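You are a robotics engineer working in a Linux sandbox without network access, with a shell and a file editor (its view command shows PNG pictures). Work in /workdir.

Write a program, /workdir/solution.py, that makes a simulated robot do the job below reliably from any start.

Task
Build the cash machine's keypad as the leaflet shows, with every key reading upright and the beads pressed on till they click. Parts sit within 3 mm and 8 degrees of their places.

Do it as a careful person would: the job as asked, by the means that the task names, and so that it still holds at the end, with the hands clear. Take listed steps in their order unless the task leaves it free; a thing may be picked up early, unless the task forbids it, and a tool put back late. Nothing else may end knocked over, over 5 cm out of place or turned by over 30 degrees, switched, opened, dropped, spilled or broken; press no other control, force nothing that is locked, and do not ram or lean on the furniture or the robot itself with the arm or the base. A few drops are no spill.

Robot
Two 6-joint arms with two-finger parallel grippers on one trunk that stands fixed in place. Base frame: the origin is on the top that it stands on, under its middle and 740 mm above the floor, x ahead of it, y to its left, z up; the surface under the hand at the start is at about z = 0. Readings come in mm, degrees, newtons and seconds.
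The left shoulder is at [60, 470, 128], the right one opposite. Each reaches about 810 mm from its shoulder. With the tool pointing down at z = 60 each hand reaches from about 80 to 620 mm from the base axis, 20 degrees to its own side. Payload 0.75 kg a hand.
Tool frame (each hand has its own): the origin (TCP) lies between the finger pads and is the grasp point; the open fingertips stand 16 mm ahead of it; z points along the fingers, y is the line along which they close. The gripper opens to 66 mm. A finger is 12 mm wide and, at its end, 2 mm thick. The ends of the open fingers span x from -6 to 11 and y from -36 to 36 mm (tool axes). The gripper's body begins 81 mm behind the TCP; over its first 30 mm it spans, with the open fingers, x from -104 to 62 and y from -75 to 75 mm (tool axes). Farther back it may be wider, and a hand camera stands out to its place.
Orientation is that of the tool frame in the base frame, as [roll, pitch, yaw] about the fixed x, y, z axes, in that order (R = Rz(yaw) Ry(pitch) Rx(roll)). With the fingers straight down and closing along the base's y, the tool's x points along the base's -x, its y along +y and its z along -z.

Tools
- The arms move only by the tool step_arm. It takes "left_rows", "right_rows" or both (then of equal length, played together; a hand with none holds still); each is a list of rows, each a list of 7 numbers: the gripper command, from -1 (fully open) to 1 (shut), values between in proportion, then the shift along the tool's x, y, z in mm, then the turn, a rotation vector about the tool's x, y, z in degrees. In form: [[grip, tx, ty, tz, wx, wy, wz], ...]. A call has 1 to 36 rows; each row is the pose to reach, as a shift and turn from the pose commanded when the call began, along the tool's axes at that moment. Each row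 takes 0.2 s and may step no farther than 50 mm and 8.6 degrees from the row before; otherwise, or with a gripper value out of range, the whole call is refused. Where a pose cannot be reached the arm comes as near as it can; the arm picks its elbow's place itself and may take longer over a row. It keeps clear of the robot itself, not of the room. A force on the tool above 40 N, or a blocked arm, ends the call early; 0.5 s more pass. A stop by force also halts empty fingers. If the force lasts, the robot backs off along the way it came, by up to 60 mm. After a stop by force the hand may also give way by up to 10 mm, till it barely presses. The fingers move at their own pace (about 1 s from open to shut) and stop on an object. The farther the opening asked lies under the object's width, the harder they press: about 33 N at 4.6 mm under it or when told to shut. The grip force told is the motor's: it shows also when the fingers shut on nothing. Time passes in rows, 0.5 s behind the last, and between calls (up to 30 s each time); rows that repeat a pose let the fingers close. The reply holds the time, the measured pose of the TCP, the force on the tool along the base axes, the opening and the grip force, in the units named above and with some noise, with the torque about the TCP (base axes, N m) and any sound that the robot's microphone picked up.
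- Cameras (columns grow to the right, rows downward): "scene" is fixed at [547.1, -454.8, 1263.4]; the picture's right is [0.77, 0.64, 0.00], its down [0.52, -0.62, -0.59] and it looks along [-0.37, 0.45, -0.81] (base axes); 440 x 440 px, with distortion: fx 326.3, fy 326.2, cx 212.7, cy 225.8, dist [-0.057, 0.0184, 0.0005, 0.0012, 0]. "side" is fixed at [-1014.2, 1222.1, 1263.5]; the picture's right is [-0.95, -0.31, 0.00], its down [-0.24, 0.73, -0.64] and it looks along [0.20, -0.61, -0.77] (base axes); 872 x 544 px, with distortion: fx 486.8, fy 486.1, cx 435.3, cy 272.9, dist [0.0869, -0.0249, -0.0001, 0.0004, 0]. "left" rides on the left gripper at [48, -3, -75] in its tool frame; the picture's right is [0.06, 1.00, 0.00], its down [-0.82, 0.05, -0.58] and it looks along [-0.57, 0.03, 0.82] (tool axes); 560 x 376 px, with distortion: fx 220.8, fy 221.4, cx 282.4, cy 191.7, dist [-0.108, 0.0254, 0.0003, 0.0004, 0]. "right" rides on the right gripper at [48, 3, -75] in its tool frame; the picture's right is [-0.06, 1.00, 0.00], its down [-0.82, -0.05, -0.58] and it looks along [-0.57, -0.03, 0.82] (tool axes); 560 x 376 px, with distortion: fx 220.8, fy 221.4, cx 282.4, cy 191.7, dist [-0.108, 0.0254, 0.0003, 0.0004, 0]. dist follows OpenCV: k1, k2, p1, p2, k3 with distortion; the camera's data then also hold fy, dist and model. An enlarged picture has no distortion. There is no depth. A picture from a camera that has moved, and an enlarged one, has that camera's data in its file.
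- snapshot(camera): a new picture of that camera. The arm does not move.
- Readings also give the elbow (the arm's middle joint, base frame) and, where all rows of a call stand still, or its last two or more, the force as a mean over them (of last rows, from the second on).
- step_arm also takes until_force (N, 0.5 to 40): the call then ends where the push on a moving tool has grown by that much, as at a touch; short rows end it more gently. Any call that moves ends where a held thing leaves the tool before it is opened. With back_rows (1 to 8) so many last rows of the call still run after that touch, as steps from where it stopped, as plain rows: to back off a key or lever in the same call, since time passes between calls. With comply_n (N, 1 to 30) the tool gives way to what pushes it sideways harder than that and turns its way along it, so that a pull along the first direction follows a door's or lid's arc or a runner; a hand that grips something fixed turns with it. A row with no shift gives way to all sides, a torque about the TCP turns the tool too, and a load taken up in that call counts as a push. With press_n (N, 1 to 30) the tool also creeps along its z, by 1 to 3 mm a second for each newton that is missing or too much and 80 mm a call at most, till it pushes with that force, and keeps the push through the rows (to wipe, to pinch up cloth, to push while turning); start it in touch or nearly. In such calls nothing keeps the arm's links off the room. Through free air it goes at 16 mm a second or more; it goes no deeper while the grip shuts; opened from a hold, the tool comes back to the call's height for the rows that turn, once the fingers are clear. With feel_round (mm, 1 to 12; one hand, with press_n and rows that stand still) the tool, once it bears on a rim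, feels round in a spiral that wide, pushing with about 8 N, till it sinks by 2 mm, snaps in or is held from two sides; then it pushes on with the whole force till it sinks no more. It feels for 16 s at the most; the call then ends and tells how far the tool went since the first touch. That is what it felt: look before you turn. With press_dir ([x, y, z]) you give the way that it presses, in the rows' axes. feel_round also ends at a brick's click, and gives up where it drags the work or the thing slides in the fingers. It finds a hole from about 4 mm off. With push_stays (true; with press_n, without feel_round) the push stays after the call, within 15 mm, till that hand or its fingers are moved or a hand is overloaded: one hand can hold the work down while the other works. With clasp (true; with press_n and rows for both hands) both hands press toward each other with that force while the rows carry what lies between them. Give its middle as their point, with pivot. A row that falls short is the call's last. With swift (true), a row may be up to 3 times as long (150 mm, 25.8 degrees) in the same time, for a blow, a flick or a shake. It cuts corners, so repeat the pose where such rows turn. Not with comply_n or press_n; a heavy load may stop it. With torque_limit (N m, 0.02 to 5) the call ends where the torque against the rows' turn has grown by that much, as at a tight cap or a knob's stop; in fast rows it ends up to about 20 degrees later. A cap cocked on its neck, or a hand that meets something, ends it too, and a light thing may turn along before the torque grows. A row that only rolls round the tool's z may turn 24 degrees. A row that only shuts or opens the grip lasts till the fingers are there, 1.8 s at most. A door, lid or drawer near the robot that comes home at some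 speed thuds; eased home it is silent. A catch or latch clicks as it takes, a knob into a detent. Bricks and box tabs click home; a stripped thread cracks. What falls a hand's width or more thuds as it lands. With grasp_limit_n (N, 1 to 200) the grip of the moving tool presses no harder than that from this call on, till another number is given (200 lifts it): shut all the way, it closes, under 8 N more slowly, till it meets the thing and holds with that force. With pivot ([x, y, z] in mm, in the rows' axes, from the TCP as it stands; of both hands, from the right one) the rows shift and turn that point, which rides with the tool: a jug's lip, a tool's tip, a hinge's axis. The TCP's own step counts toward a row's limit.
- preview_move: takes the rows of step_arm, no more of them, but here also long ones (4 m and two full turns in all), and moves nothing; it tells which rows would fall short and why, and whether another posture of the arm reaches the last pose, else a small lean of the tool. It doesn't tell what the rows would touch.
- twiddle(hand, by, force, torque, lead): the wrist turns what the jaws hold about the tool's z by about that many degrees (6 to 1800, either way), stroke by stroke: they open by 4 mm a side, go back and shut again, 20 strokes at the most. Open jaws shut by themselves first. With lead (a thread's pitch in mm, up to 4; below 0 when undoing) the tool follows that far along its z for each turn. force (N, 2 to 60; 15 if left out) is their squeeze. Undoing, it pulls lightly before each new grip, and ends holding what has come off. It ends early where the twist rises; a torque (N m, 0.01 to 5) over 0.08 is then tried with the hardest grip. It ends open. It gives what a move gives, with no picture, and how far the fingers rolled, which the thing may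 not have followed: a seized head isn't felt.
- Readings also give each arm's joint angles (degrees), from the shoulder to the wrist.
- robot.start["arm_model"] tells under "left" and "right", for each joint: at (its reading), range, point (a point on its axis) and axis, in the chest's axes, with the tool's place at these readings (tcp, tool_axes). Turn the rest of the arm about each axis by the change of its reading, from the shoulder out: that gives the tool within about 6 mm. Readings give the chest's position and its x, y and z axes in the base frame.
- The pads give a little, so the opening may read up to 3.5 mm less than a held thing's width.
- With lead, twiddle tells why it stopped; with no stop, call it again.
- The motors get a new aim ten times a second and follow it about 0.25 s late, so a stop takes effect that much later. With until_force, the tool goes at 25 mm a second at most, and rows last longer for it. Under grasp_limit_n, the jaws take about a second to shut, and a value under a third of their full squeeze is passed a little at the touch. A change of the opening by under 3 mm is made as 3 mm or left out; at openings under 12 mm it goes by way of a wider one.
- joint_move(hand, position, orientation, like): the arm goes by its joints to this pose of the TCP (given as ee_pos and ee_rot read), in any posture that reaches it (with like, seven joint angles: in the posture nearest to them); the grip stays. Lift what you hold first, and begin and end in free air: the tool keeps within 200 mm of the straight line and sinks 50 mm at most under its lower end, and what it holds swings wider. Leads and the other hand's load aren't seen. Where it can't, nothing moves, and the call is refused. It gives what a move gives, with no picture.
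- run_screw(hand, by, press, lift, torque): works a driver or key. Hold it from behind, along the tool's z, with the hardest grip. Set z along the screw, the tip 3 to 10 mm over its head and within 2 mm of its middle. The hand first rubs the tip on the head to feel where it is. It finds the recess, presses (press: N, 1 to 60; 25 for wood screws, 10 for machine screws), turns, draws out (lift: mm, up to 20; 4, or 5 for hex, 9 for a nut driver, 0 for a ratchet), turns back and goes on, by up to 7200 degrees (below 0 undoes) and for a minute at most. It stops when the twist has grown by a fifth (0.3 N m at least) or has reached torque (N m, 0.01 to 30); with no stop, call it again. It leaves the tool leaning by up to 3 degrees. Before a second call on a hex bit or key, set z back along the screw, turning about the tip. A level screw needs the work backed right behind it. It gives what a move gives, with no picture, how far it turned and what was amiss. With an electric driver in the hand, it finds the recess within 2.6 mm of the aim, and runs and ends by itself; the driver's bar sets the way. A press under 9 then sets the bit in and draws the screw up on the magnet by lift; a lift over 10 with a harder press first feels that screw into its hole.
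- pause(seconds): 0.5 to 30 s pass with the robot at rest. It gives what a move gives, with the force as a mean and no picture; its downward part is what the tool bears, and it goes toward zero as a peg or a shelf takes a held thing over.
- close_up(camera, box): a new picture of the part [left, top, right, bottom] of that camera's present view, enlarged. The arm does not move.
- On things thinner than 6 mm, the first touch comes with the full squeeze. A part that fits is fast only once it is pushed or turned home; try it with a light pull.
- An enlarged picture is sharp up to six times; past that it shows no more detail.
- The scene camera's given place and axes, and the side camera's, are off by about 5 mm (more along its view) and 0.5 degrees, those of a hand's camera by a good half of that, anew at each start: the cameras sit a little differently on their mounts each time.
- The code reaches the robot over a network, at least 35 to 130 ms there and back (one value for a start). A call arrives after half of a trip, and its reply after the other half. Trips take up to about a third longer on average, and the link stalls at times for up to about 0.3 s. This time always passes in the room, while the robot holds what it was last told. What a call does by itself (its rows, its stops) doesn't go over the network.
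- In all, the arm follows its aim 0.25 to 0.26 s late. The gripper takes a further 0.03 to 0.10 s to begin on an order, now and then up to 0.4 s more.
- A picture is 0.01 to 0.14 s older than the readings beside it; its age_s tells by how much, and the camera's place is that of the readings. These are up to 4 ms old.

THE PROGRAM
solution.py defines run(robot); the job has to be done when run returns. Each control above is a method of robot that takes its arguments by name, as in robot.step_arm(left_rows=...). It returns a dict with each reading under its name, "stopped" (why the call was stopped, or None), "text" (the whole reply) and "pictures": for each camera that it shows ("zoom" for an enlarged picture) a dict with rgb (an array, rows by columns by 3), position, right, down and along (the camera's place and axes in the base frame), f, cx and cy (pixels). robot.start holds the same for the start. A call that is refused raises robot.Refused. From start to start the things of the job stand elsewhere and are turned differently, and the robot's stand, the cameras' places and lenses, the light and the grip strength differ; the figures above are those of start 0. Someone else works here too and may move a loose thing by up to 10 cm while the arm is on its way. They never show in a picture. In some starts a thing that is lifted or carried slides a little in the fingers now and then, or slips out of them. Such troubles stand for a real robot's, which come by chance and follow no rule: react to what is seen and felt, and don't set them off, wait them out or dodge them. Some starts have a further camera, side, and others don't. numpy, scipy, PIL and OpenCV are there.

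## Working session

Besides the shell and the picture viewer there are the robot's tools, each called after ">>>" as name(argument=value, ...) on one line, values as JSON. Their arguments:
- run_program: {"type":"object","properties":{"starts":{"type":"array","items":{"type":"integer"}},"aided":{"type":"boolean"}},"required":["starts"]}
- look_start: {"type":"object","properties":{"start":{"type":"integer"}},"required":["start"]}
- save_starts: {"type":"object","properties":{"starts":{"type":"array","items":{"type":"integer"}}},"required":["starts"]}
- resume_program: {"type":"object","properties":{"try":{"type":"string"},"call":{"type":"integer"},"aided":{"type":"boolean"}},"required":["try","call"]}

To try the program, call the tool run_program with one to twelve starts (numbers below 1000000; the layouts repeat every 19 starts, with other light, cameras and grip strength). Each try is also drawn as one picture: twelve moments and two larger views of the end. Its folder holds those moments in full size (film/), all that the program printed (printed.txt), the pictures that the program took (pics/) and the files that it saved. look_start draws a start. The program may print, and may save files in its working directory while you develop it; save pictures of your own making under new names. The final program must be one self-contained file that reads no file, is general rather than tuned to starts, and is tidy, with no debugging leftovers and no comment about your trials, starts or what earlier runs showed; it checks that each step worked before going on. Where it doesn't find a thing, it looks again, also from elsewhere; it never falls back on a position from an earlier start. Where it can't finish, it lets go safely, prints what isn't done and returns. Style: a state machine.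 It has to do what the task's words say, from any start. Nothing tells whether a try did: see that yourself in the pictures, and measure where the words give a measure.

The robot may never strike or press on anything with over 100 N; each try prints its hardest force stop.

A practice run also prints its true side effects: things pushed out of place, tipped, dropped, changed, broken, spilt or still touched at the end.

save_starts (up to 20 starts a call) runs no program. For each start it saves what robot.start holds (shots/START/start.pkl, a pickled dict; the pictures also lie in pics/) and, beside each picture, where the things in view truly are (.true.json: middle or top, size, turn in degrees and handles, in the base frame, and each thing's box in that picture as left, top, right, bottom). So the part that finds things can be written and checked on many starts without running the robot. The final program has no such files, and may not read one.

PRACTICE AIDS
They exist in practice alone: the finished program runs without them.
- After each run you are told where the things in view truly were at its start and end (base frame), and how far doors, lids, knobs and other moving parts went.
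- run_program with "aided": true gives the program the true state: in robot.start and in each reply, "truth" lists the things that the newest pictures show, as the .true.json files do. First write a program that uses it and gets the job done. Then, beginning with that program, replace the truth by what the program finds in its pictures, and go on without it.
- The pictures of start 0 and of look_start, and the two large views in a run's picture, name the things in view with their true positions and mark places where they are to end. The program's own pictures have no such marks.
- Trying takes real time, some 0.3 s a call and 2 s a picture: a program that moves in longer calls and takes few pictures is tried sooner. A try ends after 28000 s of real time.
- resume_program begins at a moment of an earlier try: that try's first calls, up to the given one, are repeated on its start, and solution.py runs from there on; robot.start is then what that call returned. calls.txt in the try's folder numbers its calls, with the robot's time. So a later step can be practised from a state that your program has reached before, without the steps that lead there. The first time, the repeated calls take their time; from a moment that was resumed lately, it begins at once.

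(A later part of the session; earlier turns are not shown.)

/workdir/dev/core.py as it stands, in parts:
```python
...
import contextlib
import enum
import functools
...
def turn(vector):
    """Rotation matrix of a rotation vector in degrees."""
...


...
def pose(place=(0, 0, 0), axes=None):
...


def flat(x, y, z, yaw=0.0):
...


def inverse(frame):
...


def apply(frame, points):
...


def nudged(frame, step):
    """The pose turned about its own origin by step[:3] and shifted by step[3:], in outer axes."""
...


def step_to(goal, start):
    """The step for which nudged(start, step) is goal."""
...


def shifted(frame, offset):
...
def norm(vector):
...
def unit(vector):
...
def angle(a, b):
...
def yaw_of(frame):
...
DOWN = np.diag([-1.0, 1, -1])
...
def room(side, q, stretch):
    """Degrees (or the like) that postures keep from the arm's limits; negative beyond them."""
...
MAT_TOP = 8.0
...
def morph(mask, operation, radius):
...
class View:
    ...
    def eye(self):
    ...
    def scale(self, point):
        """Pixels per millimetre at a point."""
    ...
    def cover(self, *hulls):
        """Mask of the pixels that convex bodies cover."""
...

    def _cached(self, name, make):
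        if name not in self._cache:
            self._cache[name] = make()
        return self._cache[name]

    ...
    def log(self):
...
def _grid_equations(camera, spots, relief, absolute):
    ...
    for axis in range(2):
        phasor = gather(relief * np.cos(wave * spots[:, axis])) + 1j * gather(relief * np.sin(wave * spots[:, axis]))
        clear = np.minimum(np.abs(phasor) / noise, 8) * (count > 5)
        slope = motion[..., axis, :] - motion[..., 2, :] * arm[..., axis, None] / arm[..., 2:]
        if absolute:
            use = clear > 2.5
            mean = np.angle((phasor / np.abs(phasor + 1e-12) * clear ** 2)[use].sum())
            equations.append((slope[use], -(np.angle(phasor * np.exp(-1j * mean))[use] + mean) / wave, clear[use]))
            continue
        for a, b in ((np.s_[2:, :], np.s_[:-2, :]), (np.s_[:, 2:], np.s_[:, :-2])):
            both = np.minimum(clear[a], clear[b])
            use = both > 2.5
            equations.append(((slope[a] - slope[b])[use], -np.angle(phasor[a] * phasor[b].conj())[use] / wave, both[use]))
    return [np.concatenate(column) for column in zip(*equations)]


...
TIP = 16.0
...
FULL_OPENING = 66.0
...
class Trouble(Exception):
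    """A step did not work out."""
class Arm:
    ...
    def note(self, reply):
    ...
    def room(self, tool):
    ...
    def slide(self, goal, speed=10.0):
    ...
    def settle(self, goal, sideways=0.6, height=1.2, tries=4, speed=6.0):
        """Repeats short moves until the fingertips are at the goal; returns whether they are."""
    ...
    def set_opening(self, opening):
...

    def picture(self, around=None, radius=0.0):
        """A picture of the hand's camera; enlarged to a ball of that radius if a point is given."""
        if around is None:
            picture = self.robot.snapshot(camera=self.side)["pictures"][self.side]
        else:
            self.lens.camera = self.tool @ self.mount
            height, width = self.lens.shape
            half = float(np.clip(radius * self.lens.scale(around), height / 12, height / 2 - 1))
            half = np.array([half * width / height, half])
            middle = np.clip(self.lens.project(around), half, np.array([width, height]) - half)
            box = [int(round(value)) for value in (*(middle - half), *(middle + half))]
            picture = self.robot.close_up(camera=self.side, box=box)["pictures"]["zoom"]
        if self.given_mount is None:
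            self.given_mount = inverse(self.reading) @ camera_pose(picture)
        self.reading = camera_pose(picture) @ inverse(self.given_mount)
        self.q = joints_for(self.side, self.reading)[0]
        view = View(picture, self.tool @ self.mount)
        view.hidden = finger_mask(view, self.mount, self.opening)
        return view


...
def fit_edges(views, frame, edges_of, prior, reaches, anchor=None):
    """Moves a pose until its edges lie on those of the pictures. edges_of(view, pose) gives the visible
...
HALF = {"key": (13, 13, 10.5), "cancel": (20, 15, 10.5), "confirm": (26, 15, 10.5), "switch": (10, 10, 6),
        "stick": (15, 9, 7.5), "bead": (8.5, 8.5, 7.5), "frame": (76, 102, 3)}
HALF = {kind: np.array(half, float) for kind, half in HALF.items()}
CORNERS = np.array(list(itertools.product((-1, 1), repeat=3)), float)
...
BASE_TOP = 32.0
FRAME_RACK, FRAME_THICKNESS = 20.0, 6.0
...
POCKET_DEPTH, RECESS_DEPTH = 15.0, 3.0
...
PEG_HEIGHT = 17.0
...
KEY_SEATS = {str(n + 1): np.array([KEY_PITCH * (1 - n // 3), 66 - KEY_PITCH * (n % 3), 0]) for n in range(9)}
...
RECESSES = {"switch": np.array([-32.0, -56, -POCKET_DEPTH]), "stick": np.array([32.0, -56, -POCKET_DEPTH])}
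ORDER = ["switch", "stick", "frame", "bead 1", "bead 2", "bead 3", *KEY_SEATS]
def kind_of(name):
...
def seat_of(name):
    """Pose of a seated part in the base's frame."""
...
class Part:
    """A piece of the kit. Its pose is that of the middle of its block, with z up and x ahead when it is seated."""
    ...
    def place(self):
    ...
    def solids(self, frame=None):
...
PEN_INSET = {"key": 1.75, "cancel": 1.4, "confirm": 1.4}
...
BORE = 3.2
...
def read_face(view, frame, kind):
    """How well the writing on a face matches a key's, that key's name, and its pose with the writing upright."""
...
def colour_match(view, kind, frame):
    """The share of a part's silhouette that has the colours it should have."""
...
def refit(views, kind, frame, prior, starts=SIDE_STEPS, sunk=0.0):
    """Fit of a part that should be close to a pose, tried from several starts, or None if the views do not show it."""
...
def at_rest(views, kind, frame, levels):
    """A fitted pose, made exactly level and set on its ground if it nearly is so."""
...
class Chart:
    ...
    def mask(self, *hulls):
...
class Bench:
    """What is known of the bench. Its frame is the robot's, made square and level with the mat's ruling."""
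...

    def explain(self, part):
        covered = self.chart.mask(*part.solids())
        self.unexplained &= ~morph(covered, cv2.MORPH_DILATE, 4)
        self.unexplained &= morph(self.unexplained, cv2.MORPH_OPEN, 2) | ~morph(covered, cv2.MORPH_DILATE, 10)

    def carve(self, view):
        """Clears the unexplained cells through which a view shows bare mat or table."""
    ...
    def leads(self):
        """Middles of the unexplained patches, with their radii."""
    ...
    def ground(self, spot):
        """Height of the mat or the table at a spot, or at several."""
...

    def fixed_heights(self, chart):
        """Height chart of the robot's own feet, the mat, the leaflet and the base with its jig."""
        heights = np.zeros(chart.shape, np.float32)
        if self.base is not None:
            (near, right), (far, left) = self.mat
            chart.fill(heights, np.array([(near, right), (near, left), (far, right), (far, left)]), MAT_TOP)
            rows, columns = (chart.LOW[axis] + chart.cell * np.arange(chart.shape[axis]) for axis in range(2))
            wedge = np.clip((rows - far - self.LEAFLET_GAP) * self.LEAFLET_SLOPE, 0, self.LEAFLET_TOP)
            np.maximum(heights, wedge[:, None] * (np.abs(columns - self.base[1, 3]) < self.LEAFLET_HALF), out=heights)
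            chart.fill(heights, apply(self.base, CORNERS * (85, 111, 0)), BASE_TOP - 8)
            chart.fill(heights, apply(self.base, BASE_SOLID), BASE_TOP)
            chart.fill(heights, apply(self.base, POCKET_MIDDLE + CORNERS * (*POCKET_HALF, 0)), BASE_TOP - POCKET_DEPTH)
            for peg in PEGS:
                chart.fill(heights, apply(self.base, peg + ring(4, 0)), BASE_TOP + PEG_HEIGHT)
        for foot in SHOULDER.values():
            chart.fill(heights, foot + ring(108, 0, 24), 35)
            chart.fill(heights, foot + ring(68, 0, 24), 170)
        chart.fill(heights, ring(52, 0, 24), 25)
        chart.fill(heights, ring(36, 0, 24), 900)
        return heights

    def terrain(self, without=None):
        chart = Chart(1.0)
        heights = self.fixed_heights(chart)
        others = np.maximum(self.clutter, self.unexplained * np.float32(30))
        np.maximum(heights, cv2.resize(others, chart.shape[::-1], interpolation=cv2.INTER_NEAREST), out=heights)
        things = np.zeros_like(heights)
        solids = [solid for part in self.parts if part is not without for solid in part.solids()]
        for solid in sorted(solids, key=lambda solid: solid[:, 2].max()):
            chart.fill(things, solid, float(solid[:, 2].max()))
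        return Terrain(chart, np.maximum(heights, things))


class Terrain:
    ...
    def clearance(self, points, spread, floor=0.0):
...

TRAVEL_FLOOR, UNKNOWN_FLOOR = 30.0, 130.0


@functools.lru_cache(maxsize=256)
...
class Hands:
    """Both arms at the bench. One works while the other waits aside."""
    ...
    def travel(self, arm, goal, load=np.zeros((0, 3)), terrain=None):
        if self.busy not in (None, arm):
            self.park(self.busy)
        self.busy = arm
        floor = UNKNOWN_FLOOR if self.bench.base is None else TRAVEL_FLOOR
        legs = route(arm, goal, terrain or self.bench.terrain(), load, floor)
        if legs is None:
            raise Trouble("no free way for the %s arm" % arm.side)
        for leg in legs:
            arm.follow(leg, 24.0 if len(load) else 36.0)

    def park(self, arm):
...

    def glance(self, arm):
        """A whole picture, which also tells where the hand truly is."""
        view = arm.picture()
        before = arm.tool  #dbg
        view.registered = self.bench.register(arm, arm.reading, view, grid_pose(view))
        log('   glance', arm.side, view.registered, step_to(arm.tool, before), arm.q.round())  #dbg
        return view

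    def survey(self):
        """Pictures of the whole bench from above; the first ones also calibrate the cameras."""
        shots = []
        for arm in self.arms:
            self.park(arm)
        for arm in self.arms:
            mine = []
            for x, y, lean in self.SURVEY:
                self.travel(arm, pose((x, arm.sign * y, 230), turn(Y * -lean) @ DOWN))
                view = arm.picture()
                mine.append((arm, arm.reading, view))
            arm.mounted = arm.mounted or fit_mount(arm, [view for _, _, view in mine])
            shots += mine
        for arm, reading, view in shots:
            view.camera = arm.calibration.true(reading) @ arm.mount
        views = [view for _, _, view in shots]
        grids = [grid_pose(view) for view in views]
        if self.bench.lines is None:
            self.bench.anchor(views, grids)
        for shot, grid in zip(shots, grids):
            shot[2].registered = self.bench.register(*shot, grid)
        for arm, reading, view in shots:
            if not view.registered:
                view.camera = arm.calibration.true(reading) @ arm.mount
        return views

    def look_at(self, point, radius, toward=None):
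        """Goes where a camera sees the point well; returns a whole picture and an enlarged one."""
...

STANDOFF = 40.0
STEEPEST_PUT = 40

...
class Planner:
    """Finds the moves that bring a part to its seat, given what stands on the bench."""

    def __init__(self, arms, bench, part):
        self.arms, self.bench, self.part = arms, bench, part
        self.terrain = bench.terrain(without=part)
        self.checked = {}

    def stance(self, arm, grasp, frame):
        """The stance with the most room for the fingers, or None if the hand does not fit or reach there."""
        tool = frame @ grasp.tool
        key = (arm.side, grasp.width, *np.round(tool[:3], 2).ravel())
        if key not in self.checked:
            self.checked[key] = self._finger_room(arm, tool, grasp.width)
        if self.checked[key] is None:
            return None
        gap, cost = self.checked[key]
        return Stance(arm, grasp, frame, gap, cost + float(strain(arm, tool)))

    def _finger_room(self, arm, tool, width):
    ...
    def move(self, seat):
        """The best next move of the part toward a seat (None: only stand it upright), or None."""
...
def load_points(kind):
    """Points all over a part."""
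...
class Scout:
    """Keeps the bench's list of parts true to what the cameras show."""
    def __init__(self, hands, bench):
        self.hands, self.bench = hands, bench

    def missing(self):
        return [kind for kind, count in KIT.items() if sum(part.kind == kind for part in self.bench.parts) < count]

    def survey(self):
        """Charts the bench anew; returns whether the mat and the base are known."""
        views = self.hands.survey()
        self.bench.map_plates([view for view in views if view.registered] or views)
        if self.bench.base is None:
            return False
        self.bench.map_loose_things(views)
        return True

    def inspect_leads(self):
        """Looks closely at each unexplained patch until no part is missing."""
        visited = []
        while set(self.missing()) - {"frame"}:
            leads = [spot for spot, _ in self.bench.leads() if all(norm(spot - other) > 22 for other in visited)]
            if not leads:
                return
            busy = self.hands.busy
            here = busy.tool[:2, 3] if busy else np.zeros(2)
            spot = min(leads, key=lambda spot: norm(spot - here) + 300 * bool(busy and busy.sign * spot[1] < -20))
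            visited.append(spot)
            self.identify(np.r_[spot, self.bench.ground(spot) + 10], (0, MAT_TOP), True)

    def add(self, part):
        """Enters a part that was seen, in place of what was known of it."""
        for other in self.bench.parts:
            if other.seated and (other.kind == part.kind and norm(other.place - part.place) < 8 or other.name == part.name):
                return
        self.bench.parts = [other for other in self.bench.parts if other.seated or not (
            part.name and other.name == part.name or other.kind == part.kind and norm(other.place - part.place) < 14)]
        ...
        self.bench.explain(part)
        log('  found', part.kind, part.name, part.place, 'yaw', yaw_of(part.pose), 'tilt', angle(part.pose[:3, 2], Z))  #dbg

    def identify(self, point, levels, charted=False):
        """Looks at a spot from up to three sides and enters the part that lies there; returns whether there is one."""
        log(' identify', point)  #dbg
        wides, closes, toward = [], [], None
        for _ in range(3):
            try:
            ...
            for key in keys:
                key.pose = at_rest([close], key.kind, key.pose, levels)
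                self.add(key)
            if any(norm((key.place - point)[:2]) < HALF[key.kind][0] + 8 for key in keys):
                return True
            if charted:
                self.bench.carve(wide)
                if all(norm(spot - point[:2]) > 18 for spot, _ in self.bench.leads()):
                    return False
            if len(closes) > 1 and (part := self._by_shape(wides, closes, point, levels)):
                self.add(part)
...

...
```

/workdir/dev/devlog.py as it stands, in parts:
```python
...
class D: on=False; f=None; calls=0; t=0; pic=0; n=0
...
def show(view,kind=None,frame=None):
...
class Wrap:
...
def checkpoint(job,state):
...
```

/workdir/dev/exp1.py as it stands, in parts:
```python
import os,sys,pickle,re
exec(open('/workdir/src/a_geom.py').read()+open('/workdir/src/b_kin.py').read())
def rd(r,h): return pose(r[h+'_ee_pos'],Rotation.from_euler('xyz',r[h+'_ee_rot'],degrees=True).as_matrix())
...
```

View /workdir/v/a.png

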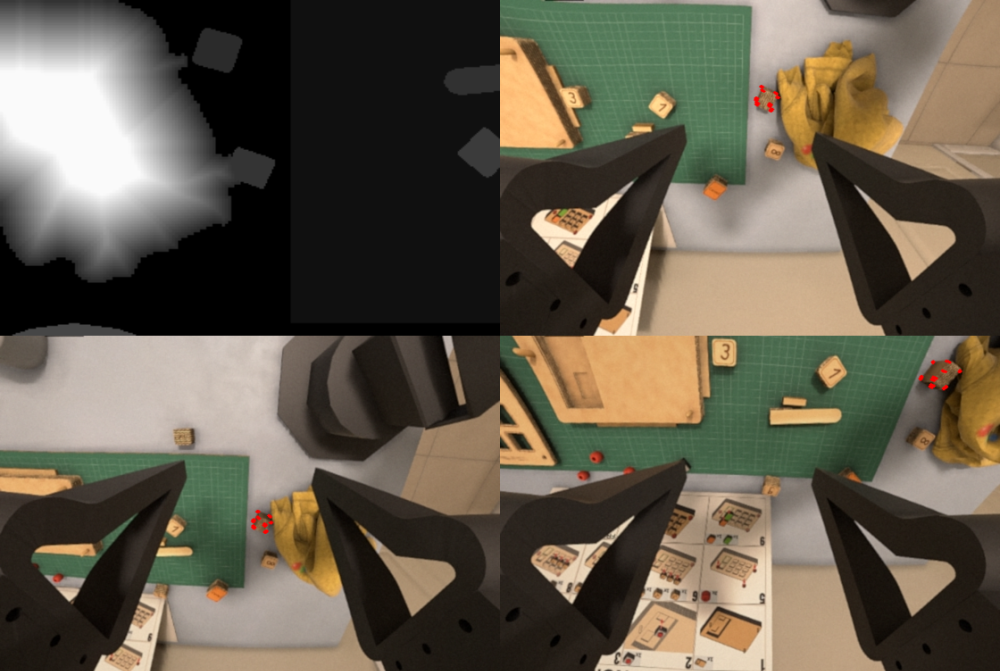

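```bash
cd /workdir; python3 - <<'E'
def sub(f,a,b,n=1):
    t=open('src/'+f).read(); assert t.count(a)>=1,(f,a); open('src/'+f,'w').write(t.replace(a,b) if n==0 else t.replace(a,b,n))
sub('h_bench.py','''    def terrain(self, without=None):
''','''    def terrain(self, without=None, caution=1.0):
        """All that stands on the bench but one part; with less caution the large things are taken to be lower."""
''')
sub('h_bench.py','np.maximum(self.clutter, self.unexplained * np.float32(30))','np.maximum(self.clutter * caution, self.unexplained * np.float32(30 * (caution > 0)))')
sub('k_grasp.py','''    """Finds the moves that bring a part to its seat, given what stands on the bench."""

    def __init__(self, arms, bench, part):
        self.arms, self.bench, self.part = arms, bench, part
        self.terrain = bench.terrain(without=part)
''','''    """Finds the moves that bring a part to its seat, given what stands on the bench and which stances have failed."""

    def __init__(self, arms, bench, part, failed=(), caution=1.0):
        self.arms, self.bench, self.part, self.failed = arms, bench, part, failed
        self.terrain = bench.terrain(part, caution)
''')
sub('k_grasp.py','''        gap, cost = self.checked[key]
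''','''        gap, cost = self.checked[key]
        cost += 25 * sum(other.arm is arm and norm(step_to(other.tool, tool)) < 14 for other in self.failed)
''')
sub('j_hands.py','''    def glance(self, arm):''','''    def withdraw(self):
        """Draws the working hand back along its fingers, as far as it can go."""
        for distance in (STANDOFF, STANDOFF / 2):
            goal = self.busy.tool @ pose(-Z * distance)
            if self.busy.room(goal) > 0:
                self.busy.slide(goal, 8)
                return

    def glance(self, arm):''')
sub('j_hands.py','''        log('   glance',''','''        if view.registered and self.bench.unexplained.any():
            self.bench.carve(view)
        log('   glance',''')
sub('j_hands.py','''    def survey(self):
        """Pictures of the whole bench from above; the first ones also calibrate the cameras."""
        shots = []
        for arm in self.arms:
            self.park(arm)
        for arm in self.arms:
            mine = []
            for x, y, lean in self.SURVEY:
                self.travel(arm, pose((x, arm.sign * y, 230), turn(Y * -lean) @ DOWN))
                view = arm.picture()
                mine.append((arm, arm.reading, view))
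''','''    def survey(self, spin):
        """Pictures of the whole bench from above, the hands turned by spin; the first ones also calibrate the cameras."""
        shots = []
        for arm in sorted(self.arms, key=lambda arm: arm is not self.busy):
            self.park(arm)
            arm.open()
        for arm in self.arms:
            mine = []
            for x, y, lean in self.SURVEY:
                with contextlib.suppress(Trouble):
                    self.travel(arm, pose((x, arm.sign * y, 230), turn(Y * -lean) @ turn(Z * spin * arm.sign) @ DOWN))
                view = arm.picture()
                mine.append((arm, arm.reading, view))
''')
sub('j_hands.py','''                continue
            return self.glance''','''                continue
            arm.open()
            return self.glance''')
sub('d_arm.py','''    def picture(self, around''','''    def open(self):
        if self.grip > -1:
            self.set_opening(FULL_OPENING)

    def picture(self, around''')
sub('k_grasp.py','STANDOFF = 40.0\n','')
sub('i_plan.py','TRAVEL_FLOOR, UNKNOWN_FLOOR = 30.0, 130.0\n','TRAVEL_FLOOR, UNKNOWN_FLOOR = 30.0, 130.0\nSTANDOFF = 40.0\n')
sub('l_scout.py','''        self.hands, self.bench = hands, bench

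''','''        self.hands, self.bench = hands, bench
        self.spins = itertools.cycle((0, 45, -45))

''')
sub('l_scout.py','self.hands.survey()','self.hands.survey(next(self.spins))')
sub('l_scout.py','''            self.identify(np.r_[spot, self.bench.ground(spot) + 10], (0, MAT_TOP), True)

    def add(self, part):
        """Enters a part that was seen, in place of what was known of it."""
        for other in self.bench.parts:
            if other.seated and (other.kind == part.kind and norm(other.place - part.place) < 8 or other.name == part.name):
                return
''','''            self.identify(np.r_[spot, self.bench.ground(spot) + 10], True)

    def inspect_keypad(self):
        """Looks all over the base for parts that have fallen on it."""
        for x, y in ((35, -60), (-35, -60), (-35, 0), (35, 0), (35, 60), (-35, 60)):
            if set(self.missing()) - {"frame"}:
                self.identify(apply(self.bench.base, (x, y, 12)))

    def relocate(self, part, place):
        """Forgets where a part was, and looks for it near a place."""
        self.bench.parts = [other for other in self.bench.parts if other is not part]
        if part.kind != "frame":
            self.identify(np.r_[place[:2], self.bench.levels(place)[0] + 10])

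    def add(self, part):
        """Enters a part that was seen, in place of what was known of it; returns False for a seated one."""
        for other in self.bench.parts:
            if other.seated and (other.kind == part.kind and norm(other.place - part.place) < 8 or other.name == part.name):
                return False
''')
sub('l_scout.py','''angle(part.pose[:3, 2], Z))  #dbg
''','''angle(part.pose[:3, 2], Z))  #dbg
        return True
''')
sub('l_scout.py','def identify(self, point, levels, charted=False):','def identify(self, point, charted=False):')
sub('l_scout.py','''        wides, closes, toward = [], [], None
''','''        wides, closes, toward, levels = [], [], None, self.bench.levels(point)
''')
sub('l_scout.py','''                key.pose = at_rest([close], key.kind, key.pose, levels)
                self.add(key)
            if any(norm((key.place - point)[:2]) < HALF[key.kind][0] + 8 for key in keys):
                return True
            if charted:
                self.bench.carve(wide)
                if all(norm(spot - point[:2]) > 18 for spot, _ in self.bench.leads()):
                    return False
''','''                key.pose = at_rest([close], key.kind, key.pose, levels)
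            if any([self.add(key) and norm((key.place - point)[:2]) < HALF[key.kind][0] + 8 for key in keys]):
                return True
            show(close)  #dbg
            if charted and all(norm(spot - point[:2]) > 18 for spot, _ in self.bench.leads()):
                return False
''')
sub('h_bench.py','''    def fixed_heights(self, chart):''','''    def levels(self, point):
        """Heights of the flat grounds on which a part near a point may lie, the likeliest first."""
        local = np.abs(apply(inverse(self.base), point)[:2]) - HALF["frame"][:2]
        framed = any(part.seated and part.kind == "frame" for part in self.parts)
        bench = [self.ground(point), MAT_TOP - self.ground(point)]
        keypad = [BASE_TOP + FRAME_THICKNESS, BASE_TOP] if framed else [BASE_TOP, BASE_TOP - POCKET_DEPTH]
        return bench if local.max() > 15 else bench[:1] + keypad[:1] if local.max() > 0 else keypad

    def fixed_heights(self, chart):''')
E
cat > src/m_job.py <<'E'

# ---------------------------------------------------------------- carrying a part

class Hold:
    """A part between the fingers, and how it sits there."""

    SLIDES = [(0, 0, 0, 0, 0, 4), (0, 0, 0, 4, 0, 0), (0, 0, 0, -4, 0, 0), (0, 12, 0, 0, 0, 0), (0, -12, 0, 0, 0, 0),
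              (0, 0, 0, 0, 0, 8), (0, 0, 0, 0, 0, -4)]

    def __init__(self, hands, part, stance, in_hand):
        self.hands, self.part, self.arm, self.origin = hands, part, stance.arm, stance
        squared = step_to(in_hand @ stance.grasp.tool @ pose(Z * TIP), pose(Z * TIP)) * (0, 1, 0, 1, 0, 1)
        self.in_hand = nudged(pose(Z * TIP), squared) @ pose(-Z * TIP) @ inverse(stance.grasp.tool)

    @property
    def frame(self):
        return self.arm.tool @ self.in_hand

    def tool_for(self, frame):
        return frame @ inverse(self.in_hand)

    def look(self):
        """Measures how the part sits in the fingers; returns the views, a whole and an enlarged one."""
        kind, axes = self.part.kind, np.kron(np.eye(2), self.arm.tool[:3, :3])
        views = [self.hands.glance(self.arm), self.arm.picture(self.frame[:3, 3], HALF[kind][0] + 22)]
        used = [view if kind == "frame" else view.masked(None) for view in views_of(kind, views)]
        spreads = np.diag([1.0, 4, 1.0, 2.5, 0.8, 2.0])
        fit = refit(used, kind, self.frame, axes @ spreads ** 2 @ axes.T, self.SLIDES @ axes.T)
        if fit is None:
            raise Trouble("the %s does not sit in the fingers as it should" % kind)
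        self.in_hand = inverse(self.arm.tool) @ fit.pose
        log('   in hand', step_to(self.in_hand @ self.origin.grasp.tool, np.eye(4)))  #dbg
        return views

    def carry(self, frame):
        load = apply(self.in_hand, load_points(self.part.kind))
        self.hands.travel(self.arm, self.tool_for(frame), load, self.hands.bench.terrain(self.part))

    def set_down(self, frame):
        """Brings the part to rest in a pose."""
        self.carry(shifted(frame, 20 * Z))
        with contextlib.suppress(Trouble):
            self.look()
        self.arm.settle(self.tool_for(shifted(frame, 0.5 * Z)), 4.0, 1.0, 3)

    def lower(self):
        """Lowers the part onto whatever is under it."""
        gap = self.hands.bench.terrain(self.part).clearance(apply(self.frame, load_points(self.part.kind)), 0)
        self.arm.slide(shifted(self.arm.tool, -max(gap, 0) * Z), 6)


def views_of(kind, views):
    """Of a whole picture and an enlarged one, those that serve to fit a kind of part."""
    return views if kind in ("frame", "stick") else views[1:]


# ---------------------------------------------------------------- the job

ENTRY = {"switch": RECESS_DEPTH, "stick": RECESS_DEPTH, "frame": PEG_HEIGHT, "bead": PEG_HEIGHT - FRAME_THICKNESS,
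         "key": FRAME_THICKNESS, "confirm": FRAME_THICKNESS, "cancel": FRAME_THICKNESS}


class State(enum.Enum):
    SURVEY, CHOOSE, PICK, STAGE, SEAT, PRESS, CHECK, REVIEW, RECOVER, END = range(10)


class Job:
    """The state machine. Each state's method does one step, checks it, and names the next state."""

    def __init__(self, robot):
        self.bench = Bench()
        self.hands = Hands(robot, self.bench)
        self.scout = Scout(self.hands, self.bench)
        self.attempts = collections.Counter()
        self.failed = []
        self.losses = 0
        self.clicked = set()
        self.step = self.part = self.move = self.stance = self.hold = None

    def run(self, state=State.SURVEY):
        mishaps = (Trouble, self.hands.robot.Refused, ValueError, IndexError, cv2.error)
        while state is not State.END:
            checkpoint(self, state)  #dbg
            try:
                state = getattr(self, state.name.lower())()
            except mishaps as trouble:
                print("Trouble at %s: %s" % (self.step or "the start", trouble))
                log('TROUBLE', trouble if isinstance(trouble, Trouble) else __import__('traceback').format_exc())  #dbg
                state = State.RECOVER if self.allowed("recovery", 30) else State.END
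        for action in ([self.hold.lower, self.let_go] if self.hold else []) + [self.hands.rest]:
            with contextlib.suppress(*mishaps):
                action()
        print("Not done: " + ", ".join(self.undone()) if self.undone() else "The keypad is built.")
        log('UNDONE', self.undone())  #dbg

    @property
    def arm(self):
        return self.move.pick.arm

    def allowed(self, what, limit):
        self.attempts[what] += 1
        return self.attempts[what] <= limit

    def unseated(self):
        seated = {part.name for part in self.bench.parts if part.seated}
        return [name for name in ORDER if name not in seated]

    def undone(self):
        silent = [name for name in ORDER if kind_of(name) == "bead" and name not in self.clicked | set(self.unseated())]
        return self.unseated() + [name + " (no click was heard)" for name in silent]

    def survey(self):
        """Charts the bench and finds the parts that are not known."""
        if not self.allowed(("survey", self.step), 5):
            return State.END
        self.stance = None
        if not self.scout.survey():
            return State.SURVEY
        self.scout.inspect_leads()
        if self.losses or self.attempts["survey", self.step] > 2:
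            self.scout.inspect_keypad()
        return State.CHOOSE

    def choose(self):
        """Plans the next move of the first part in the leaflet that is not seated."""
        self.stance = None
        if not self.unseated():
            return State.REVIEW
        self.step = self.unseated()[0]
        if self.scout.missing() and self.allowed(("search", self.losses), 1):
            return State.SURVEY
        if not self.allowed(self.step, 20):
            return State.END
        kind, seat = kind_of(self.step), self.bench.base @ seat_of(self.step)
        loose = [part for part in self.bench.parts if part.kind == kind and not part.seated]
        parts = [part for part in loose if part.name == self.step or kind == "bead"]
        if not parts:
            parts, seat = [part for part in loose if part.name is None], None
        for caution in (1.0, 0.7, 0.45, 0.2, 0.0):
            moves = [(move, part) for part in parts
                     if (move := Planner(self.hands.arms, self.bench, part, self.failed, caution).move(seat))]
            if moves:
                self.move, self.part = min(moves, key=lambda option: option[0].cost)
                log(' move', self.step, self.arm.side, 'final' if self.move.final else self.move.put.frame[:3, 3], 'cost', self.move.cost, 'lean', self.move.pick.grasp.lean, angle(self.move.pick.tool[:3, 2], -Z), 'gaps', self.move.pick.gap, self.move.put.gap, 'caution', caution)  #dbg
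                return State.PICK
        log('NO MOVE', self.step, [part.place for part in parts])  #dbg
        for part in parts:
            self.bench.parts.remove(part)
        return State.SURVEY

    def lose(self, part, place):
        self.losses += 1
        self.scout.relocate(part, place)
        return State.CHOOSE

    def pick(self):
        """Looks at the part once more, takes it and lifts it."""
        arm, part = self.arm, self.part
        stance = self.stance = self.move.pick
        arm.set_opening(stance.opening)
        self.hands.travel(arm, stance.tool @ pose(-Z * STANDOFF))
        views = [self.hands.glance(arm), arm.picture(part.place, HALF[part.kind][0] + 22)]
        fit = refit(views_of(part.kind, views), part.kind, stance.frame, (3, 3, 5, 4, 4, 1.5))
        if fit is None or part.kind != "frame" and colour_match(views[1], part.kind, fit.pose) < 0.5:
            return self.lose(part, part.place)
        frame = fit.pose
        if part.kind in PEN_INSET and frame[2, 2] > 0.8:
            score, name, upright = read_face(views[1], frame, part.kind)
            log('   read', name, score)  #dbg
            if score > 0.75 and (name != part.name or norm(step_to(upright, frame)) > 1):
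                self.bench.parts.remove(part)
                self.scout.add(Part(part.kind, upright, name))
                return State.CHOOSE
        if part.kind != "bead":
            frame = at_rest(views[1:], part.kind, frame, self.bench.levels(part.place))
        change = step_to(frame, stance.frame)
        part.pose = stance.frame = frame
        if norm(change[3:]) > 5 or norm(change[:3]) > 8:
            return State.CHOOSE
        arm.settle(stance.tool @ pose(-Z * 16), 1.5, 3, 2, 10)
        arm.settle(stance.tool, 1.0, 1.0, 3)
        log('   at grasp', step_to(arm.tool, stance.tool))  #dbg
        if norm(step_to(arm.tool, stance.tool)[3:]) > 4:
            raise Trouble("something is in the fingers' way")
        in_hand = inverse(arm.tool) @ frame
        arm.set_opening(0)
        log('   shut', arm.opening, stance.grasp.width)  #dbg
        if not -4 < arm.opening - stance.grasp.width < 2:
            arm.set_opening(stance.opening)
            raise Trouble("the fingers did not close on the %s" % part.kind)
        self.hold = Hold(self.hands, part, stance, in_hand)
        if part.kind == "frame":
            self.bench.unexplained |= self.bench.chart.mask(*part.solids()) & ~self.bench.chart.mask(apply(self.bench.base, CORNERS * (85, 111, 0)))
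        arm.slide(shifted(arm.tool, 22 * Z), 8)
        self.hold.look()
        self.stance = self.move.put
        return State.SEAT if self.move.final else State.STAGE

    def let_go(self, stance=None):
        """Opens the fingers as far as a stance has room for, and draws them back."""
        hold, self.hold = self.hold, None
        hold.part.pose = hold.frame
        hold.arm.set_opening((stance or hold.origin).opening)
        self.hands.withdraw()

    def stage(self):
        """Leaves the part on a free spot of the mat, from where another grasp or the other hand can go on."""
        part, frame = self.part, self.move.put.frame
        self.hold.set_down(frame)
        log('   staged', step_to(self.hold.frame, frame))  #dbg
        if self.hold.frame[2, 3] > frame[2, 3] + 7:
            self.losses += 1
            raise Trouble("the spot for the %s is not free" % part.kind)
        self.let_go(self.move.put)
        if frame[2, 2] > 0.8:
            part.pose = flat(*part.place[:2], MAT_TOP + HALF[part.kind][2], yaw_of(part.pose))
        if part.kind == "key" and part.name is None:
            self.scout.relocate(part, part.place)
        return State.CHOOSE

    def find_seat(self, views, name, screens):
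        """A seat's pose as the views show it, from the edges of the frame or the base that the screens do not hide."""
        frame = self.bench.part("frame")
        framed = frame is not None and frame.seated
        plate = frame.pose if framed else self.bench.base
        screens = screens + [solid for part in self.bench.parts if part.seated and part is not frame
                             and part.place[2] > BASE_TOP for solid in part.solids()]
        views = [view.masked(morph(view.cover(*screens), cv2.MORPH_DILATE, 0.5 * view.scale(plate[:3, 3]))) for view in views]
        fit = fit_edges(views, plate, frame_edges if framed else base_edges, (0.1, 0.1, 0.4, 1.5, 1.5, 0.5), (2.5, 1.5, 0.8, 0.5))
        log('   plate', fit.support, fit.seen, step_to(fit.pose, plate))  #dbg
        show(views[0], 'frame' if framed else 'base', fit.pose)  #dbg
        if kind_of(name) == "bead":
            return self.bench.base @ seat_of(name)
        seen = fit.pose if fit.support > 0.5 and fit.seen > 0.1 else plate
        return seen @ (inverse(seat_of("frame")) if framed else np.eye(4)) @ seat_of(name)

    def line_up(self, hover):
        """Brings the held part right over its seat; returns the seat's pose."""
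        hold, corners = self.hold, CORNERS * HALF[self.part.kind]
        for look in range(5):
            views = hold.look()
            seat = self.find_seat(views, self.step, self.part.solids(hold.frame))
            miss = np.linalg.norm((apply(seat, corners) - apply(hold.frame, corners))[::2, :2], axis=1).max()
            log('   miss', miss, step_to(shifted(seat, hover), hold.frame))  #dbg
            if look == 4 or look and miss < 0.9:
                return seat
            if self.arm.room(hold.tool_for(shifted(seat, hover))) < -1:
                raise Trouble("the arm cannot hold the %s level over its seat" % self.part.kind)
            self.arm.settle(hold.tool_for(shifted(seat, hover)), 0.4, 2.5)

    def seat(self):
        """Lowers the part into its seat; where it stays on the rim, it feels round for the way in or tries again."""
        arm, hold, kind = self.arm, self.hold, self.part.kind
        hover, push = Z * (ENTRY[kind] + 5), Z * (3.0 if kind in ("switch", "stick", "bead") else -0.5)
        hold.carry(shifted(self.bench.base @ seat_of(self.step), hover + 4 * Z))
        arm.clicked = False
        for attempt in range(5):
            seat = self.line_up(hover)
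            arm.slide(hold.tool_for(shifted(seat, -push)), 4)
            log('   down', step_to(seat, hold.frame), arm.force)  #dbg
            if hold.frame[2, 3] - seat[2, 3] > ENTRY[kind] / 2 and (attempt > 1 or kind in RECESSES) and kind != "confirm":
                arm.press(8, feel_round=2.5)
                log('   felt', step_to(seat, hold.frame))  #dbg
            if hold.frame[2, 3] - seat[2, 3] < max(ENTRY[kind] / 2, 2.2):
                break
            arm.slide(hold.tool_for(shifted(seat, hover)), 4)
        else:
            raise Trouble("the %s does not go into its seat" % kind)
        if kind == "bead":
            return State.PRESS
        self.let_go(self.move.put)
        return State.CHECK

    def press(self):
        """Pushes a bead home while it is held, or with the fingertips if it has been left without a click."""
        arm, held = self.arm, self.hold is not None
        if not held:
            axes = self.move.put.tool[:3, :3]
            lowest = np.array([np.clip(-40 * axes[2, 0], -4.5, 4.5), 0, TIP])
            tool = pose(apply(self.bench.base @ seat_of(self.step), Z * (HALF["bead"][2] + 2)) - axes @ lowest, axes)
            self.hands.travel(arm, shifted(tool, 25 * Z))
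            arm.set_opening(2 * BORE)
            self.hands.glance(arm)
            arm.settle(shifted(tool, 4 * Z), 0.7, 2.5)
            arm.slide(tool, 4)
        for force in (16, 23, 30):
            if not arm.clicked:
                arm.press(force)
        if arm.clicked:
            self.clicked.add(self.step)
        if held:
            self.let_go(self.move.put)
        else:
            self.hands.withdraw()
            arm.set_opening(self.move.put.opening)
        return State.CHECK

    def measure(self, part, name):
        """Whether a part lies in a seat, and its pose (None if it is not seen there). It is looked at from where
        the hand is and, if that leaves doubt, from two more sides."""
        arm, kind, seat = self.hands.busy, part.kind, self.bench.base @ seat_of(name)
        radius, lenient, seen = HALF[kind][0] + 22, self.attempts["misfit", name] > 1, []
        for look in range(3):
            if look:
                toward = turn(Z * 120) @ unit((seen[-1].eye - seat[:3, 3]) * (1, 1, 0)) + 1.7 * Z
                views = self.hands.look_at(seat[:3, 3], radius, toward)
            else:
                views = [self.hands.glance(arm), arm.picture(seat[:3, 3], radius)]
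            correction = seat @ inverse(self.find_seat(views, name, part.solids(seat)))
            for view in views_of(kind, views):
                view.camera = correction @ view.camera
                seen.append(view)
            fit = refit(seen, kind, seat, (4, 4, 3, 2, 2, 2.5), sunk=0.0 if kind in ("frame", "bead") else ENTRY[kind] + 5)
            if fit:
                error = step_to(fit.pose, seat)
                log('CHECK', name, look, error)  #dbg
                height = 1.3 if kind in RECESSES and not lenient else 2.6
                if norm(error[:3]) < (7 if lenient or kind == "bead" else 4.5) and norm(error[3:5]) < 2.4 and error[5] < height:
                    return True, fit.pose
        return False, fit and fit.pose

    def check(self):
        """Makes sure that the part which was just left lies in its seat."""
        part, seat = self.part, self.bench.base @ seat_of(self.step)
        sits, frame = self.measure(part, self.step)
        if not sits and self.step not in self.clicked:
            self.attempts["misfit", self.step] += 1
            if frame is None:
                return self.lose(part, seat[:3, 3])
            part.pose = frame
            return State.CHOOSE
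        if part.kind == "bead" and self.step not in self.clicked and self.allowed(("press", self.step), 2):
            return State.PRESS
        part.pose = flat(*frame[:2, 3], seat[2, 3], yaw_of(frame)) if part.kind == "frame" else seat
        part.name, part.seated = self.step, True
        return State.CHOOSE

    def review(self):
        """Looks at every key once more; one that has been disturbed is seated anew."""
        if not self.allowed("review", 3):
            return State.END
        for name in reversed(KEY_SEATS):
            part = self.bench.part(name)
            if norm((self.hands.busy.tool[:3, 3] - part.place)[:2]) > 45:
                self.hands.look_at(part.place, 35)
            sits, frame = self.measure(part, name)
            if not sits:
                part.seated = False
                if frame is None:
                    return self.lose(part, part.place)
                part.pose = frame
                return State.CHOOSE
        return State.END

    def recover(self):
        """Frees the hand after a step went wrong: a part that is still held goes back, one that fell is looked for."""
        hold, stance, self.stance = self.hold, self.stance, None
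        if hold:
            hold.arm.set_opening(0)
            log('   recover', hold.arm.opening, hold.frame[:3, 3])  #dbg
            if hold.arm.opening < 8:
                place, self.hold = hold.frame[:3, 3], None
                self.hands.withdraw()
                return self.lose(hold.part, place)
            if self.allowed(hold, 1):
                hold.set_down(hold.origin.frame)
            elif self.allowed(hold, 3):
                hold.lower()
            self.let_go()
        elif self.hands.busy:
            self.hands.withdraw()
        self.failed += [stance] if stance else []
        return State.SURVEY if self.bench.base is None else State.CHOOSE


def run(robot):
    Job(robot).run()
E
python3 - <<'E'
def sub(f,a,b,n=1):
    t=open('/workdir/src/'+f).read(); assert t.count(a)>=1,(f,a); open('/workdir/src/'+f,'w').write(t.replace(a,b) if n==0 else t.replace(a,b,n))
sub('c_view.py','''    def _cached(self''','''    def masked(self, more):
        """The same view with more pixels hidden, or with none."""
        view = copy.copy(self)
        view.hidden = np.zeros(self.shape, bool) if more is None else self.hidden | more
        return view

    def _cached(self''')
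sub('a_geom.py','import enum','import copy\nimport enum')
sub('j_hands.py','''    def withdraw(self):''','''    def rest(self):
        if self.busy:
            self.park(self.busy)

    def withdraw(self):''')
sub('j_hands.py','''        if self.busy not in (None, arm):
            self.park(self.busy)
''','''        if self.busy is not arm:
            self.rest()
''')
E
sh dev/build.sh; python3 -m pyflakes dev/core.py 2>&1 | head; cd dev; python3 -c "import core"
```

```text
python3.13: No module named pyflakes
```

```bash
cd /workdir; cat > dev/ed.py <<'E'
def sub(f,a,b,n=1):
    t=open('/workdir/src/'+f).read(); assert t.count(a)>=1,(f,a); open('/workdir/src/'+f,'w').write(t.replace(a,b) if n==0 else t.replace(a,b,n))
E
cd dev; python3 - <<'E'
from ed import sub
sub('l_scout.py','self.spins = itertools.cycle((0, 45, -45))','self.rounds = 0')
sub('l_scout.py','''        views = self.hands.survey(next(self.spins))
''','''        views = self.hands.survey((0, 45, -45)[self.rounds % 3])
        self.rounds += 1
''')
sub('h_bench.py','''    def explain(self, part):''','''    def suspect(self, points):
        """Marks the bench under some points as taken by something unknown."""
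        self.unexplained |= self.chart.mask(points) & (self.fixed_heights(self.chart) <= MAT_TOP)

    def explain(self, part):''')
sub('m_job.py','self.bench.unexplained |= self.bench.chart.mask(*part.solids()) & ~self.bench.chart.mask(apply(self.bench.base, CORNERS * (85, 111, 0)))','self.bench.suspect(part.solids()[0])')
sub('m_job.py','''            self.losses += 1
            raise Trouble("the spot''','''            self.bench.suspect(apply(frame, CORNERS * (HALF[part.kind] + 15)))
            raise Trouble("the spot''')
E
cat > /workdir/dev/x1.py <<'E'
import os,sys,pickle,gzip,traceback
from devlog import D,Wrap,log
from core import *
def run(robot):
    D.f=open('log.txt','w'); w=Wrap(robot)
    job,state,D.calls=pickle.load(gzip.open('/workdir/runs/016_start0/ck/193.pkl'))
    job.hands.robot=w
    for a in job.hands.arms: a.robot=w; a.clicked=False
    job.failed=[]; job.losses=0; job.clicked=set(); job.stance=None; job.scout.rounds=1
    job.hold=Hold(job.hands,job.part,job.move.pick,job.in_hand); job.hold.in_hand=job.in_hand
    try:
        arm,hold=job.arm,job.hold; hover=Z*8
        hold.carry(shifted(job.bench.base@seat_of(job.step),hover+4*Z))
        for off in ((1.8,0,0),(0,0,0),(-1.5,1.8,0)):
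            seat=job.line_up(hover); log('X offset',np.array(off))
            arm.settle(hold.tool_for(shifted(seat,hover+off)),.4,2.5)
            arm.slide(hold.tool_for(shifted(seat,-3*Z+off)),4); log('X down',step_to(seat,hold.frame),arm.force)
            t=D.t; arm.press(8,feel_round=2.5); log('X felt',step_to(seat,hold.frame),arm.force,D.t-t)
            arm.note(w.pause(seconds=1)); log('X paused',step_to(seat,hold.frame),arm.force)
            hold.look(); log('X seen',step_to(seat,hold.frame))
            arm.slide(hold.tool_for(shifted(seat,hover)),4); log('X up',step_to(shifted(seat,hover),hold.frame))
        seat=job.line_up(hover); off=np.array((0,2.,0))
        arm.settle(hold.tool_for(shifted(seat,hover+off)),.4,2.5)
        arm.slide(hold.tool_for(shifted(seat,1*Z+off)),4); log('X down',step_to(seat,hold.frame),arm.force)
        job.let_go(job.move.put)
        import core
        core.ORDER[:]=core.ORDER[:4]
        job.review=lambda:State.END
        job.run(State.CHECK)
    except Exception: traceback.print_exc(file=D.f)
E
cd /workdir; sh dev/build.sh; printf "import sys\nsys.path.insert(0,'/workdir/dev')\nfrom x1 import run\n" > solution.py; sed -i "s/        job.review=lambda:State.END/        Job.review=lambda s:State.END/" dev/x1.py; cd dev; python3 -c "import x1"; sed -n 192,195p ../runs/016_start0/calls.txt
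```

```text
192 276.3 s step_arm
193 276.4 s close_up
194 278.0 s step_arm
195 282.1 s step_arm
```

>>> resume_program(try="016_start0", call=193)

```text
start 0: the program ran to its end; ended at 1156 s after 523 calls; force stops 0; side effects: none; picture: runs/017_start0/film.png
truly, at the start (base frame, mm): push switch middle [336.0, 220.0, 16.0], turned -101.0 degrees; spring stick middle [425.0, 252.0, 23.0], turned -102.0 degrees; key frame middle [350.0, -215.0, 23.0], turned -90.0 degrees; number one key middle [205.0, 401.0, 19.0], turned 33.0 degrees; number two key middle [103.0, 18.0, 11.0], turned -165.0 degrees; number three key middle [172.0, 67.0, 19.0], turned 1.0 degrees; number four key middle [458.0, 322.0, 15.0], turned 127.0 degrees; number five key middle [229.0, -210.0, 19.0], turned 42.0 degrees; number six key middle [142.0, 141.0, 13.0], turned 78.0 degrees; number seven key middle [94.0, -117.0, 11.0], turned -172.0 degrees; number eight key middle [331.0, 387.0, 19.0], turned -135.0 degrees; number nine key middle [399.0, 56.0, 19.0], turned 159.0 degrees; cancel key middle [418.0, 418.0, 19.0], turned 44.0 degrees; confirm key middle [169.0, -251.0, 19.0], turned 87.0 degrees; red bead middle [406.0, 205.0, 16.0], turned 13.0 degrees; red bead middle [410.0, 0.0, 16.0], turned 53.0 degrees
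truly, at the end (base frame, mm): push switch middle [251.0, -13.0, 22.0], turned 89.0 degrees; spring stick middle [283.0, -14.0, 22.0], turned -91.0 degrees; key frame middle [284.0, 43.0, 35.0], turned -90.0 degrees; number one key middle [209.0, 404.0, 19.0], turned 33.0 degrees; number two key middle [103.0, 18.0, 11.0], turned -165.0 degrees; number three key middle [176.0, 70.0, 19.0], turned 1.0 degrees; number four key middle [461.0, 323.0, 15.0], turned 123.0 degrees; number five key middle [233.0, -207.0, 19.0], turned 42.0 degrees; number six key middle [142.0, 141.0, 13.0], turned 78.0 degrees; number seven key middle [75.0, -48.0, 11.0], turned -163.0 degrees; number eight key middle [335.0, 390.0, 19.0], turned -135.0 degrees; number nine key middle [402.0, 58.0, 19.0], turned 159.0 degrees; cancel key middle [421.0, 420.0, 19.0], turned 44.0 degrees; confirm key middle [173.0, -248.0, 19.0], turned 86.0 degrees; red bead middle [347.0, 132.0, 46.0], turned -68.0 degrees; red bead middle [413.0, 2.0, 16.0], turned 53.0 degrees
The keypad is built.
```

```bash
cd /workdir; grep -E '^X|TEXT|pressed|STOP|SOUND|TROUB|CHECK|^==|felt|down' runs/017_start0/log.txt | sed 's/  */ /g' | cut -c1-330 | head -70
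```

```text
X offset [1.8 0.0 0.0]
X down [0.2 0.0 -0.3 -1.8 0.2 -2.9] [2.7 -4.3 6.7]
 TEXT ['the left tool went since the first touch: [1.3, -2.5, -0.3]']
 pressed 8 [4.3 -7.7 12.7] [0.0 -0.3 -0.0 0.0 -1.1 -1.2]
X felt [1.3 0.6 -1.4 -4.1 4.3 -2.6] [4.3 -7.7 12.7] 17.40
X paused [1.4 0.7 -1.5 -4.3 4.4 -2.6] [4.3 -6.6 12.1]
X seen [0.8 1.0 -1.6 -4.2 4.4 -2.8]
X up [-0.0 0.0 1.1 -0.3 -0.6 5.0]
X offset [0.0 0.0 0.0]
X down [0.2 0.2 0.1 -0.5 0.8 -0.1] [2.8 -5.8 3.1]
 TEXT ['the left tool went since the first touch: [1.1, 2.4, 0.0]']
 pressed 8 [-14.1 6.1 11.8] [0.7 -1.4 2.4 -1.3 -2.4 3.8]
X felt [2.2 -0.3 2.5 -1.7 -0.9 0.0] [-14.1 6.1 11.8] 17.20
X paused [2.2 -0.4 2.5 -1.7 -0.9 0.0] [-13.5 4.6 11.5]
X seen [1.8 -2.9 2.4 -1.0 -1.2 -0.0]
X up [-0.8 -0.9 0.1 -4.9 -3.8 7.4]
X offset [-1.5 1.8 0.0]
X down [0.3 0.1 -0.0 0.6 -0.8 0.8] [-5.9 -2.2 -1.9]
 TEXT ['the left tool went since the first touch: [-0.3, -0.3, -0.2]']
 pressed 8 [-6.7 9.1 10.0] [-0.3 -0.4 0.7 0.7 -1.2 -1.5]
X felt [0.7 1.0 -1.0 1.0 0.4 1.7] [-6.7 9.1 10.0] 17.60
X paused [0.7 1.0 -0.8 1.0 0.4 1.7] [-5.3 8.7 10.5]
X seen [0.6 0.9 -0.5 1.2 0.4 1.3]
X up [-0.3 -0.2 0.0 1.1 -0.2 9.0]
X down [0.1 0.1 0.0 -0.6 -1.7 -3.1] [5.5 -10.3 4.8]
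== CHECK switch call 294 t 438 cpu 5
CHECK switch 0 [11.4 4.4 1.1 0.2 1.7 -0.8]
CHECK switch 1 [6.1 -0.4 -0.0 0.5 1.1 0.9]
CHECK switch 2 [7.8 -1.2 0.1 0.5 1.3 0.9]
== CHOOSE switch call 303 t 449 cpu 6
== PICK switch call 303 t 449 cpu 6
== SEAT switch call 315 t 469 cpu 7
 down [-0.6 0.3 -0.1 -0.2 -1.9 -2.1] [3.6 8.2 8.5]
 TEXT ['the right tool went since the first touch: [-1.7, 3.8, -0.3]']
 pressed 8 [-2.5 -14.2 11.1] [0.6 -0.2 -0.1 -0.5 -1.0 1.0]
 felt [-1.3 1.0 0.3 1.2 -6.4 -1.9]
== CHECK switch call 328 t 500 cpu 8
CHECK switch 0 [-3.2 -2.0 0.5 -1.8 3.3 2.4]
== CHOOSE switch call 352 t 540 cpu 12
== SURVEY switch call 352 t 540 cpu 12
== CHOOSE switch call 481 t 762 cpu 38
== SURVEY switch call 481 t 762 cpu 38
== CHOOSE switch call 582 t 937 cpu 59
== PICK switch call 582 t 937 cpu 60
== SEAT switch call 594 t 956 cpu 60
 down [-0.2 -0.0 -0.2 -1.7 -1.3 -2.1] [-2.4 -5.3 0.4]
 TEXT ['the right tool went since the first touch: [0.0, -1.6, -0.3]']
 pressed 8 [-1.0 -11.2 12.0] [0.1 -0.8 1.0 -0.4 -1.6 1.2]
 felt [-1.3 0.8 0.9 -2.2 -2.2 -1.5]
== CHECK switch call 609 t 994 cpu 61
CHECK switch 0 [-4.2 -0.4 0.0 -0.4 -0.1 -0.7]
== CHOOSE switch call 611 t 994 cpu 61
== PICK stick call 611 t 994 cpu 62
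== STAGE stick call 627 t 1023 cpu 63
== CHOOSE stick call 635 t 1035 cpu 63
== PICK stick call 635 t 1035 cpu 64
== SEAT stick call 645 t 1046 cpu 64
 down [-0.1 -0.0 -0.2 -0.4 0.1 0.6] [-4.1 7.4 0.5]
== CHECK stick call 659 t 1066 cpu 65
CHECK stick 0 [0.5 0.3 -0.1 0.6 -0.5 -0.1]
== CHOOSE stick call 661 t 1066 cpu 65
== PICK frame call 661 t 1066 cpu 66
== SEAT frame call 675 t 1092 cpu 67
 down [0.1 0.1 0.1 0.1 -1.0 -0.1] [7.6 16.4 3.3]
== CHECK frame call 685 t 1106 cpu 68
CHECK frame 0 [0.1 0.1 -0.1 -0.2 1.0 0.2]
== CHOOSE frame call 687 t 1106 cpu 69
== PICK bead 1 call 687 t 1106 cpu 72
== SEAT bead 1 call 700 t 1129 cpu 73
 down [0.2 0.3 -0.1 -1.0 0.8 -1.2] [-3.5 3.9 1.5]
```

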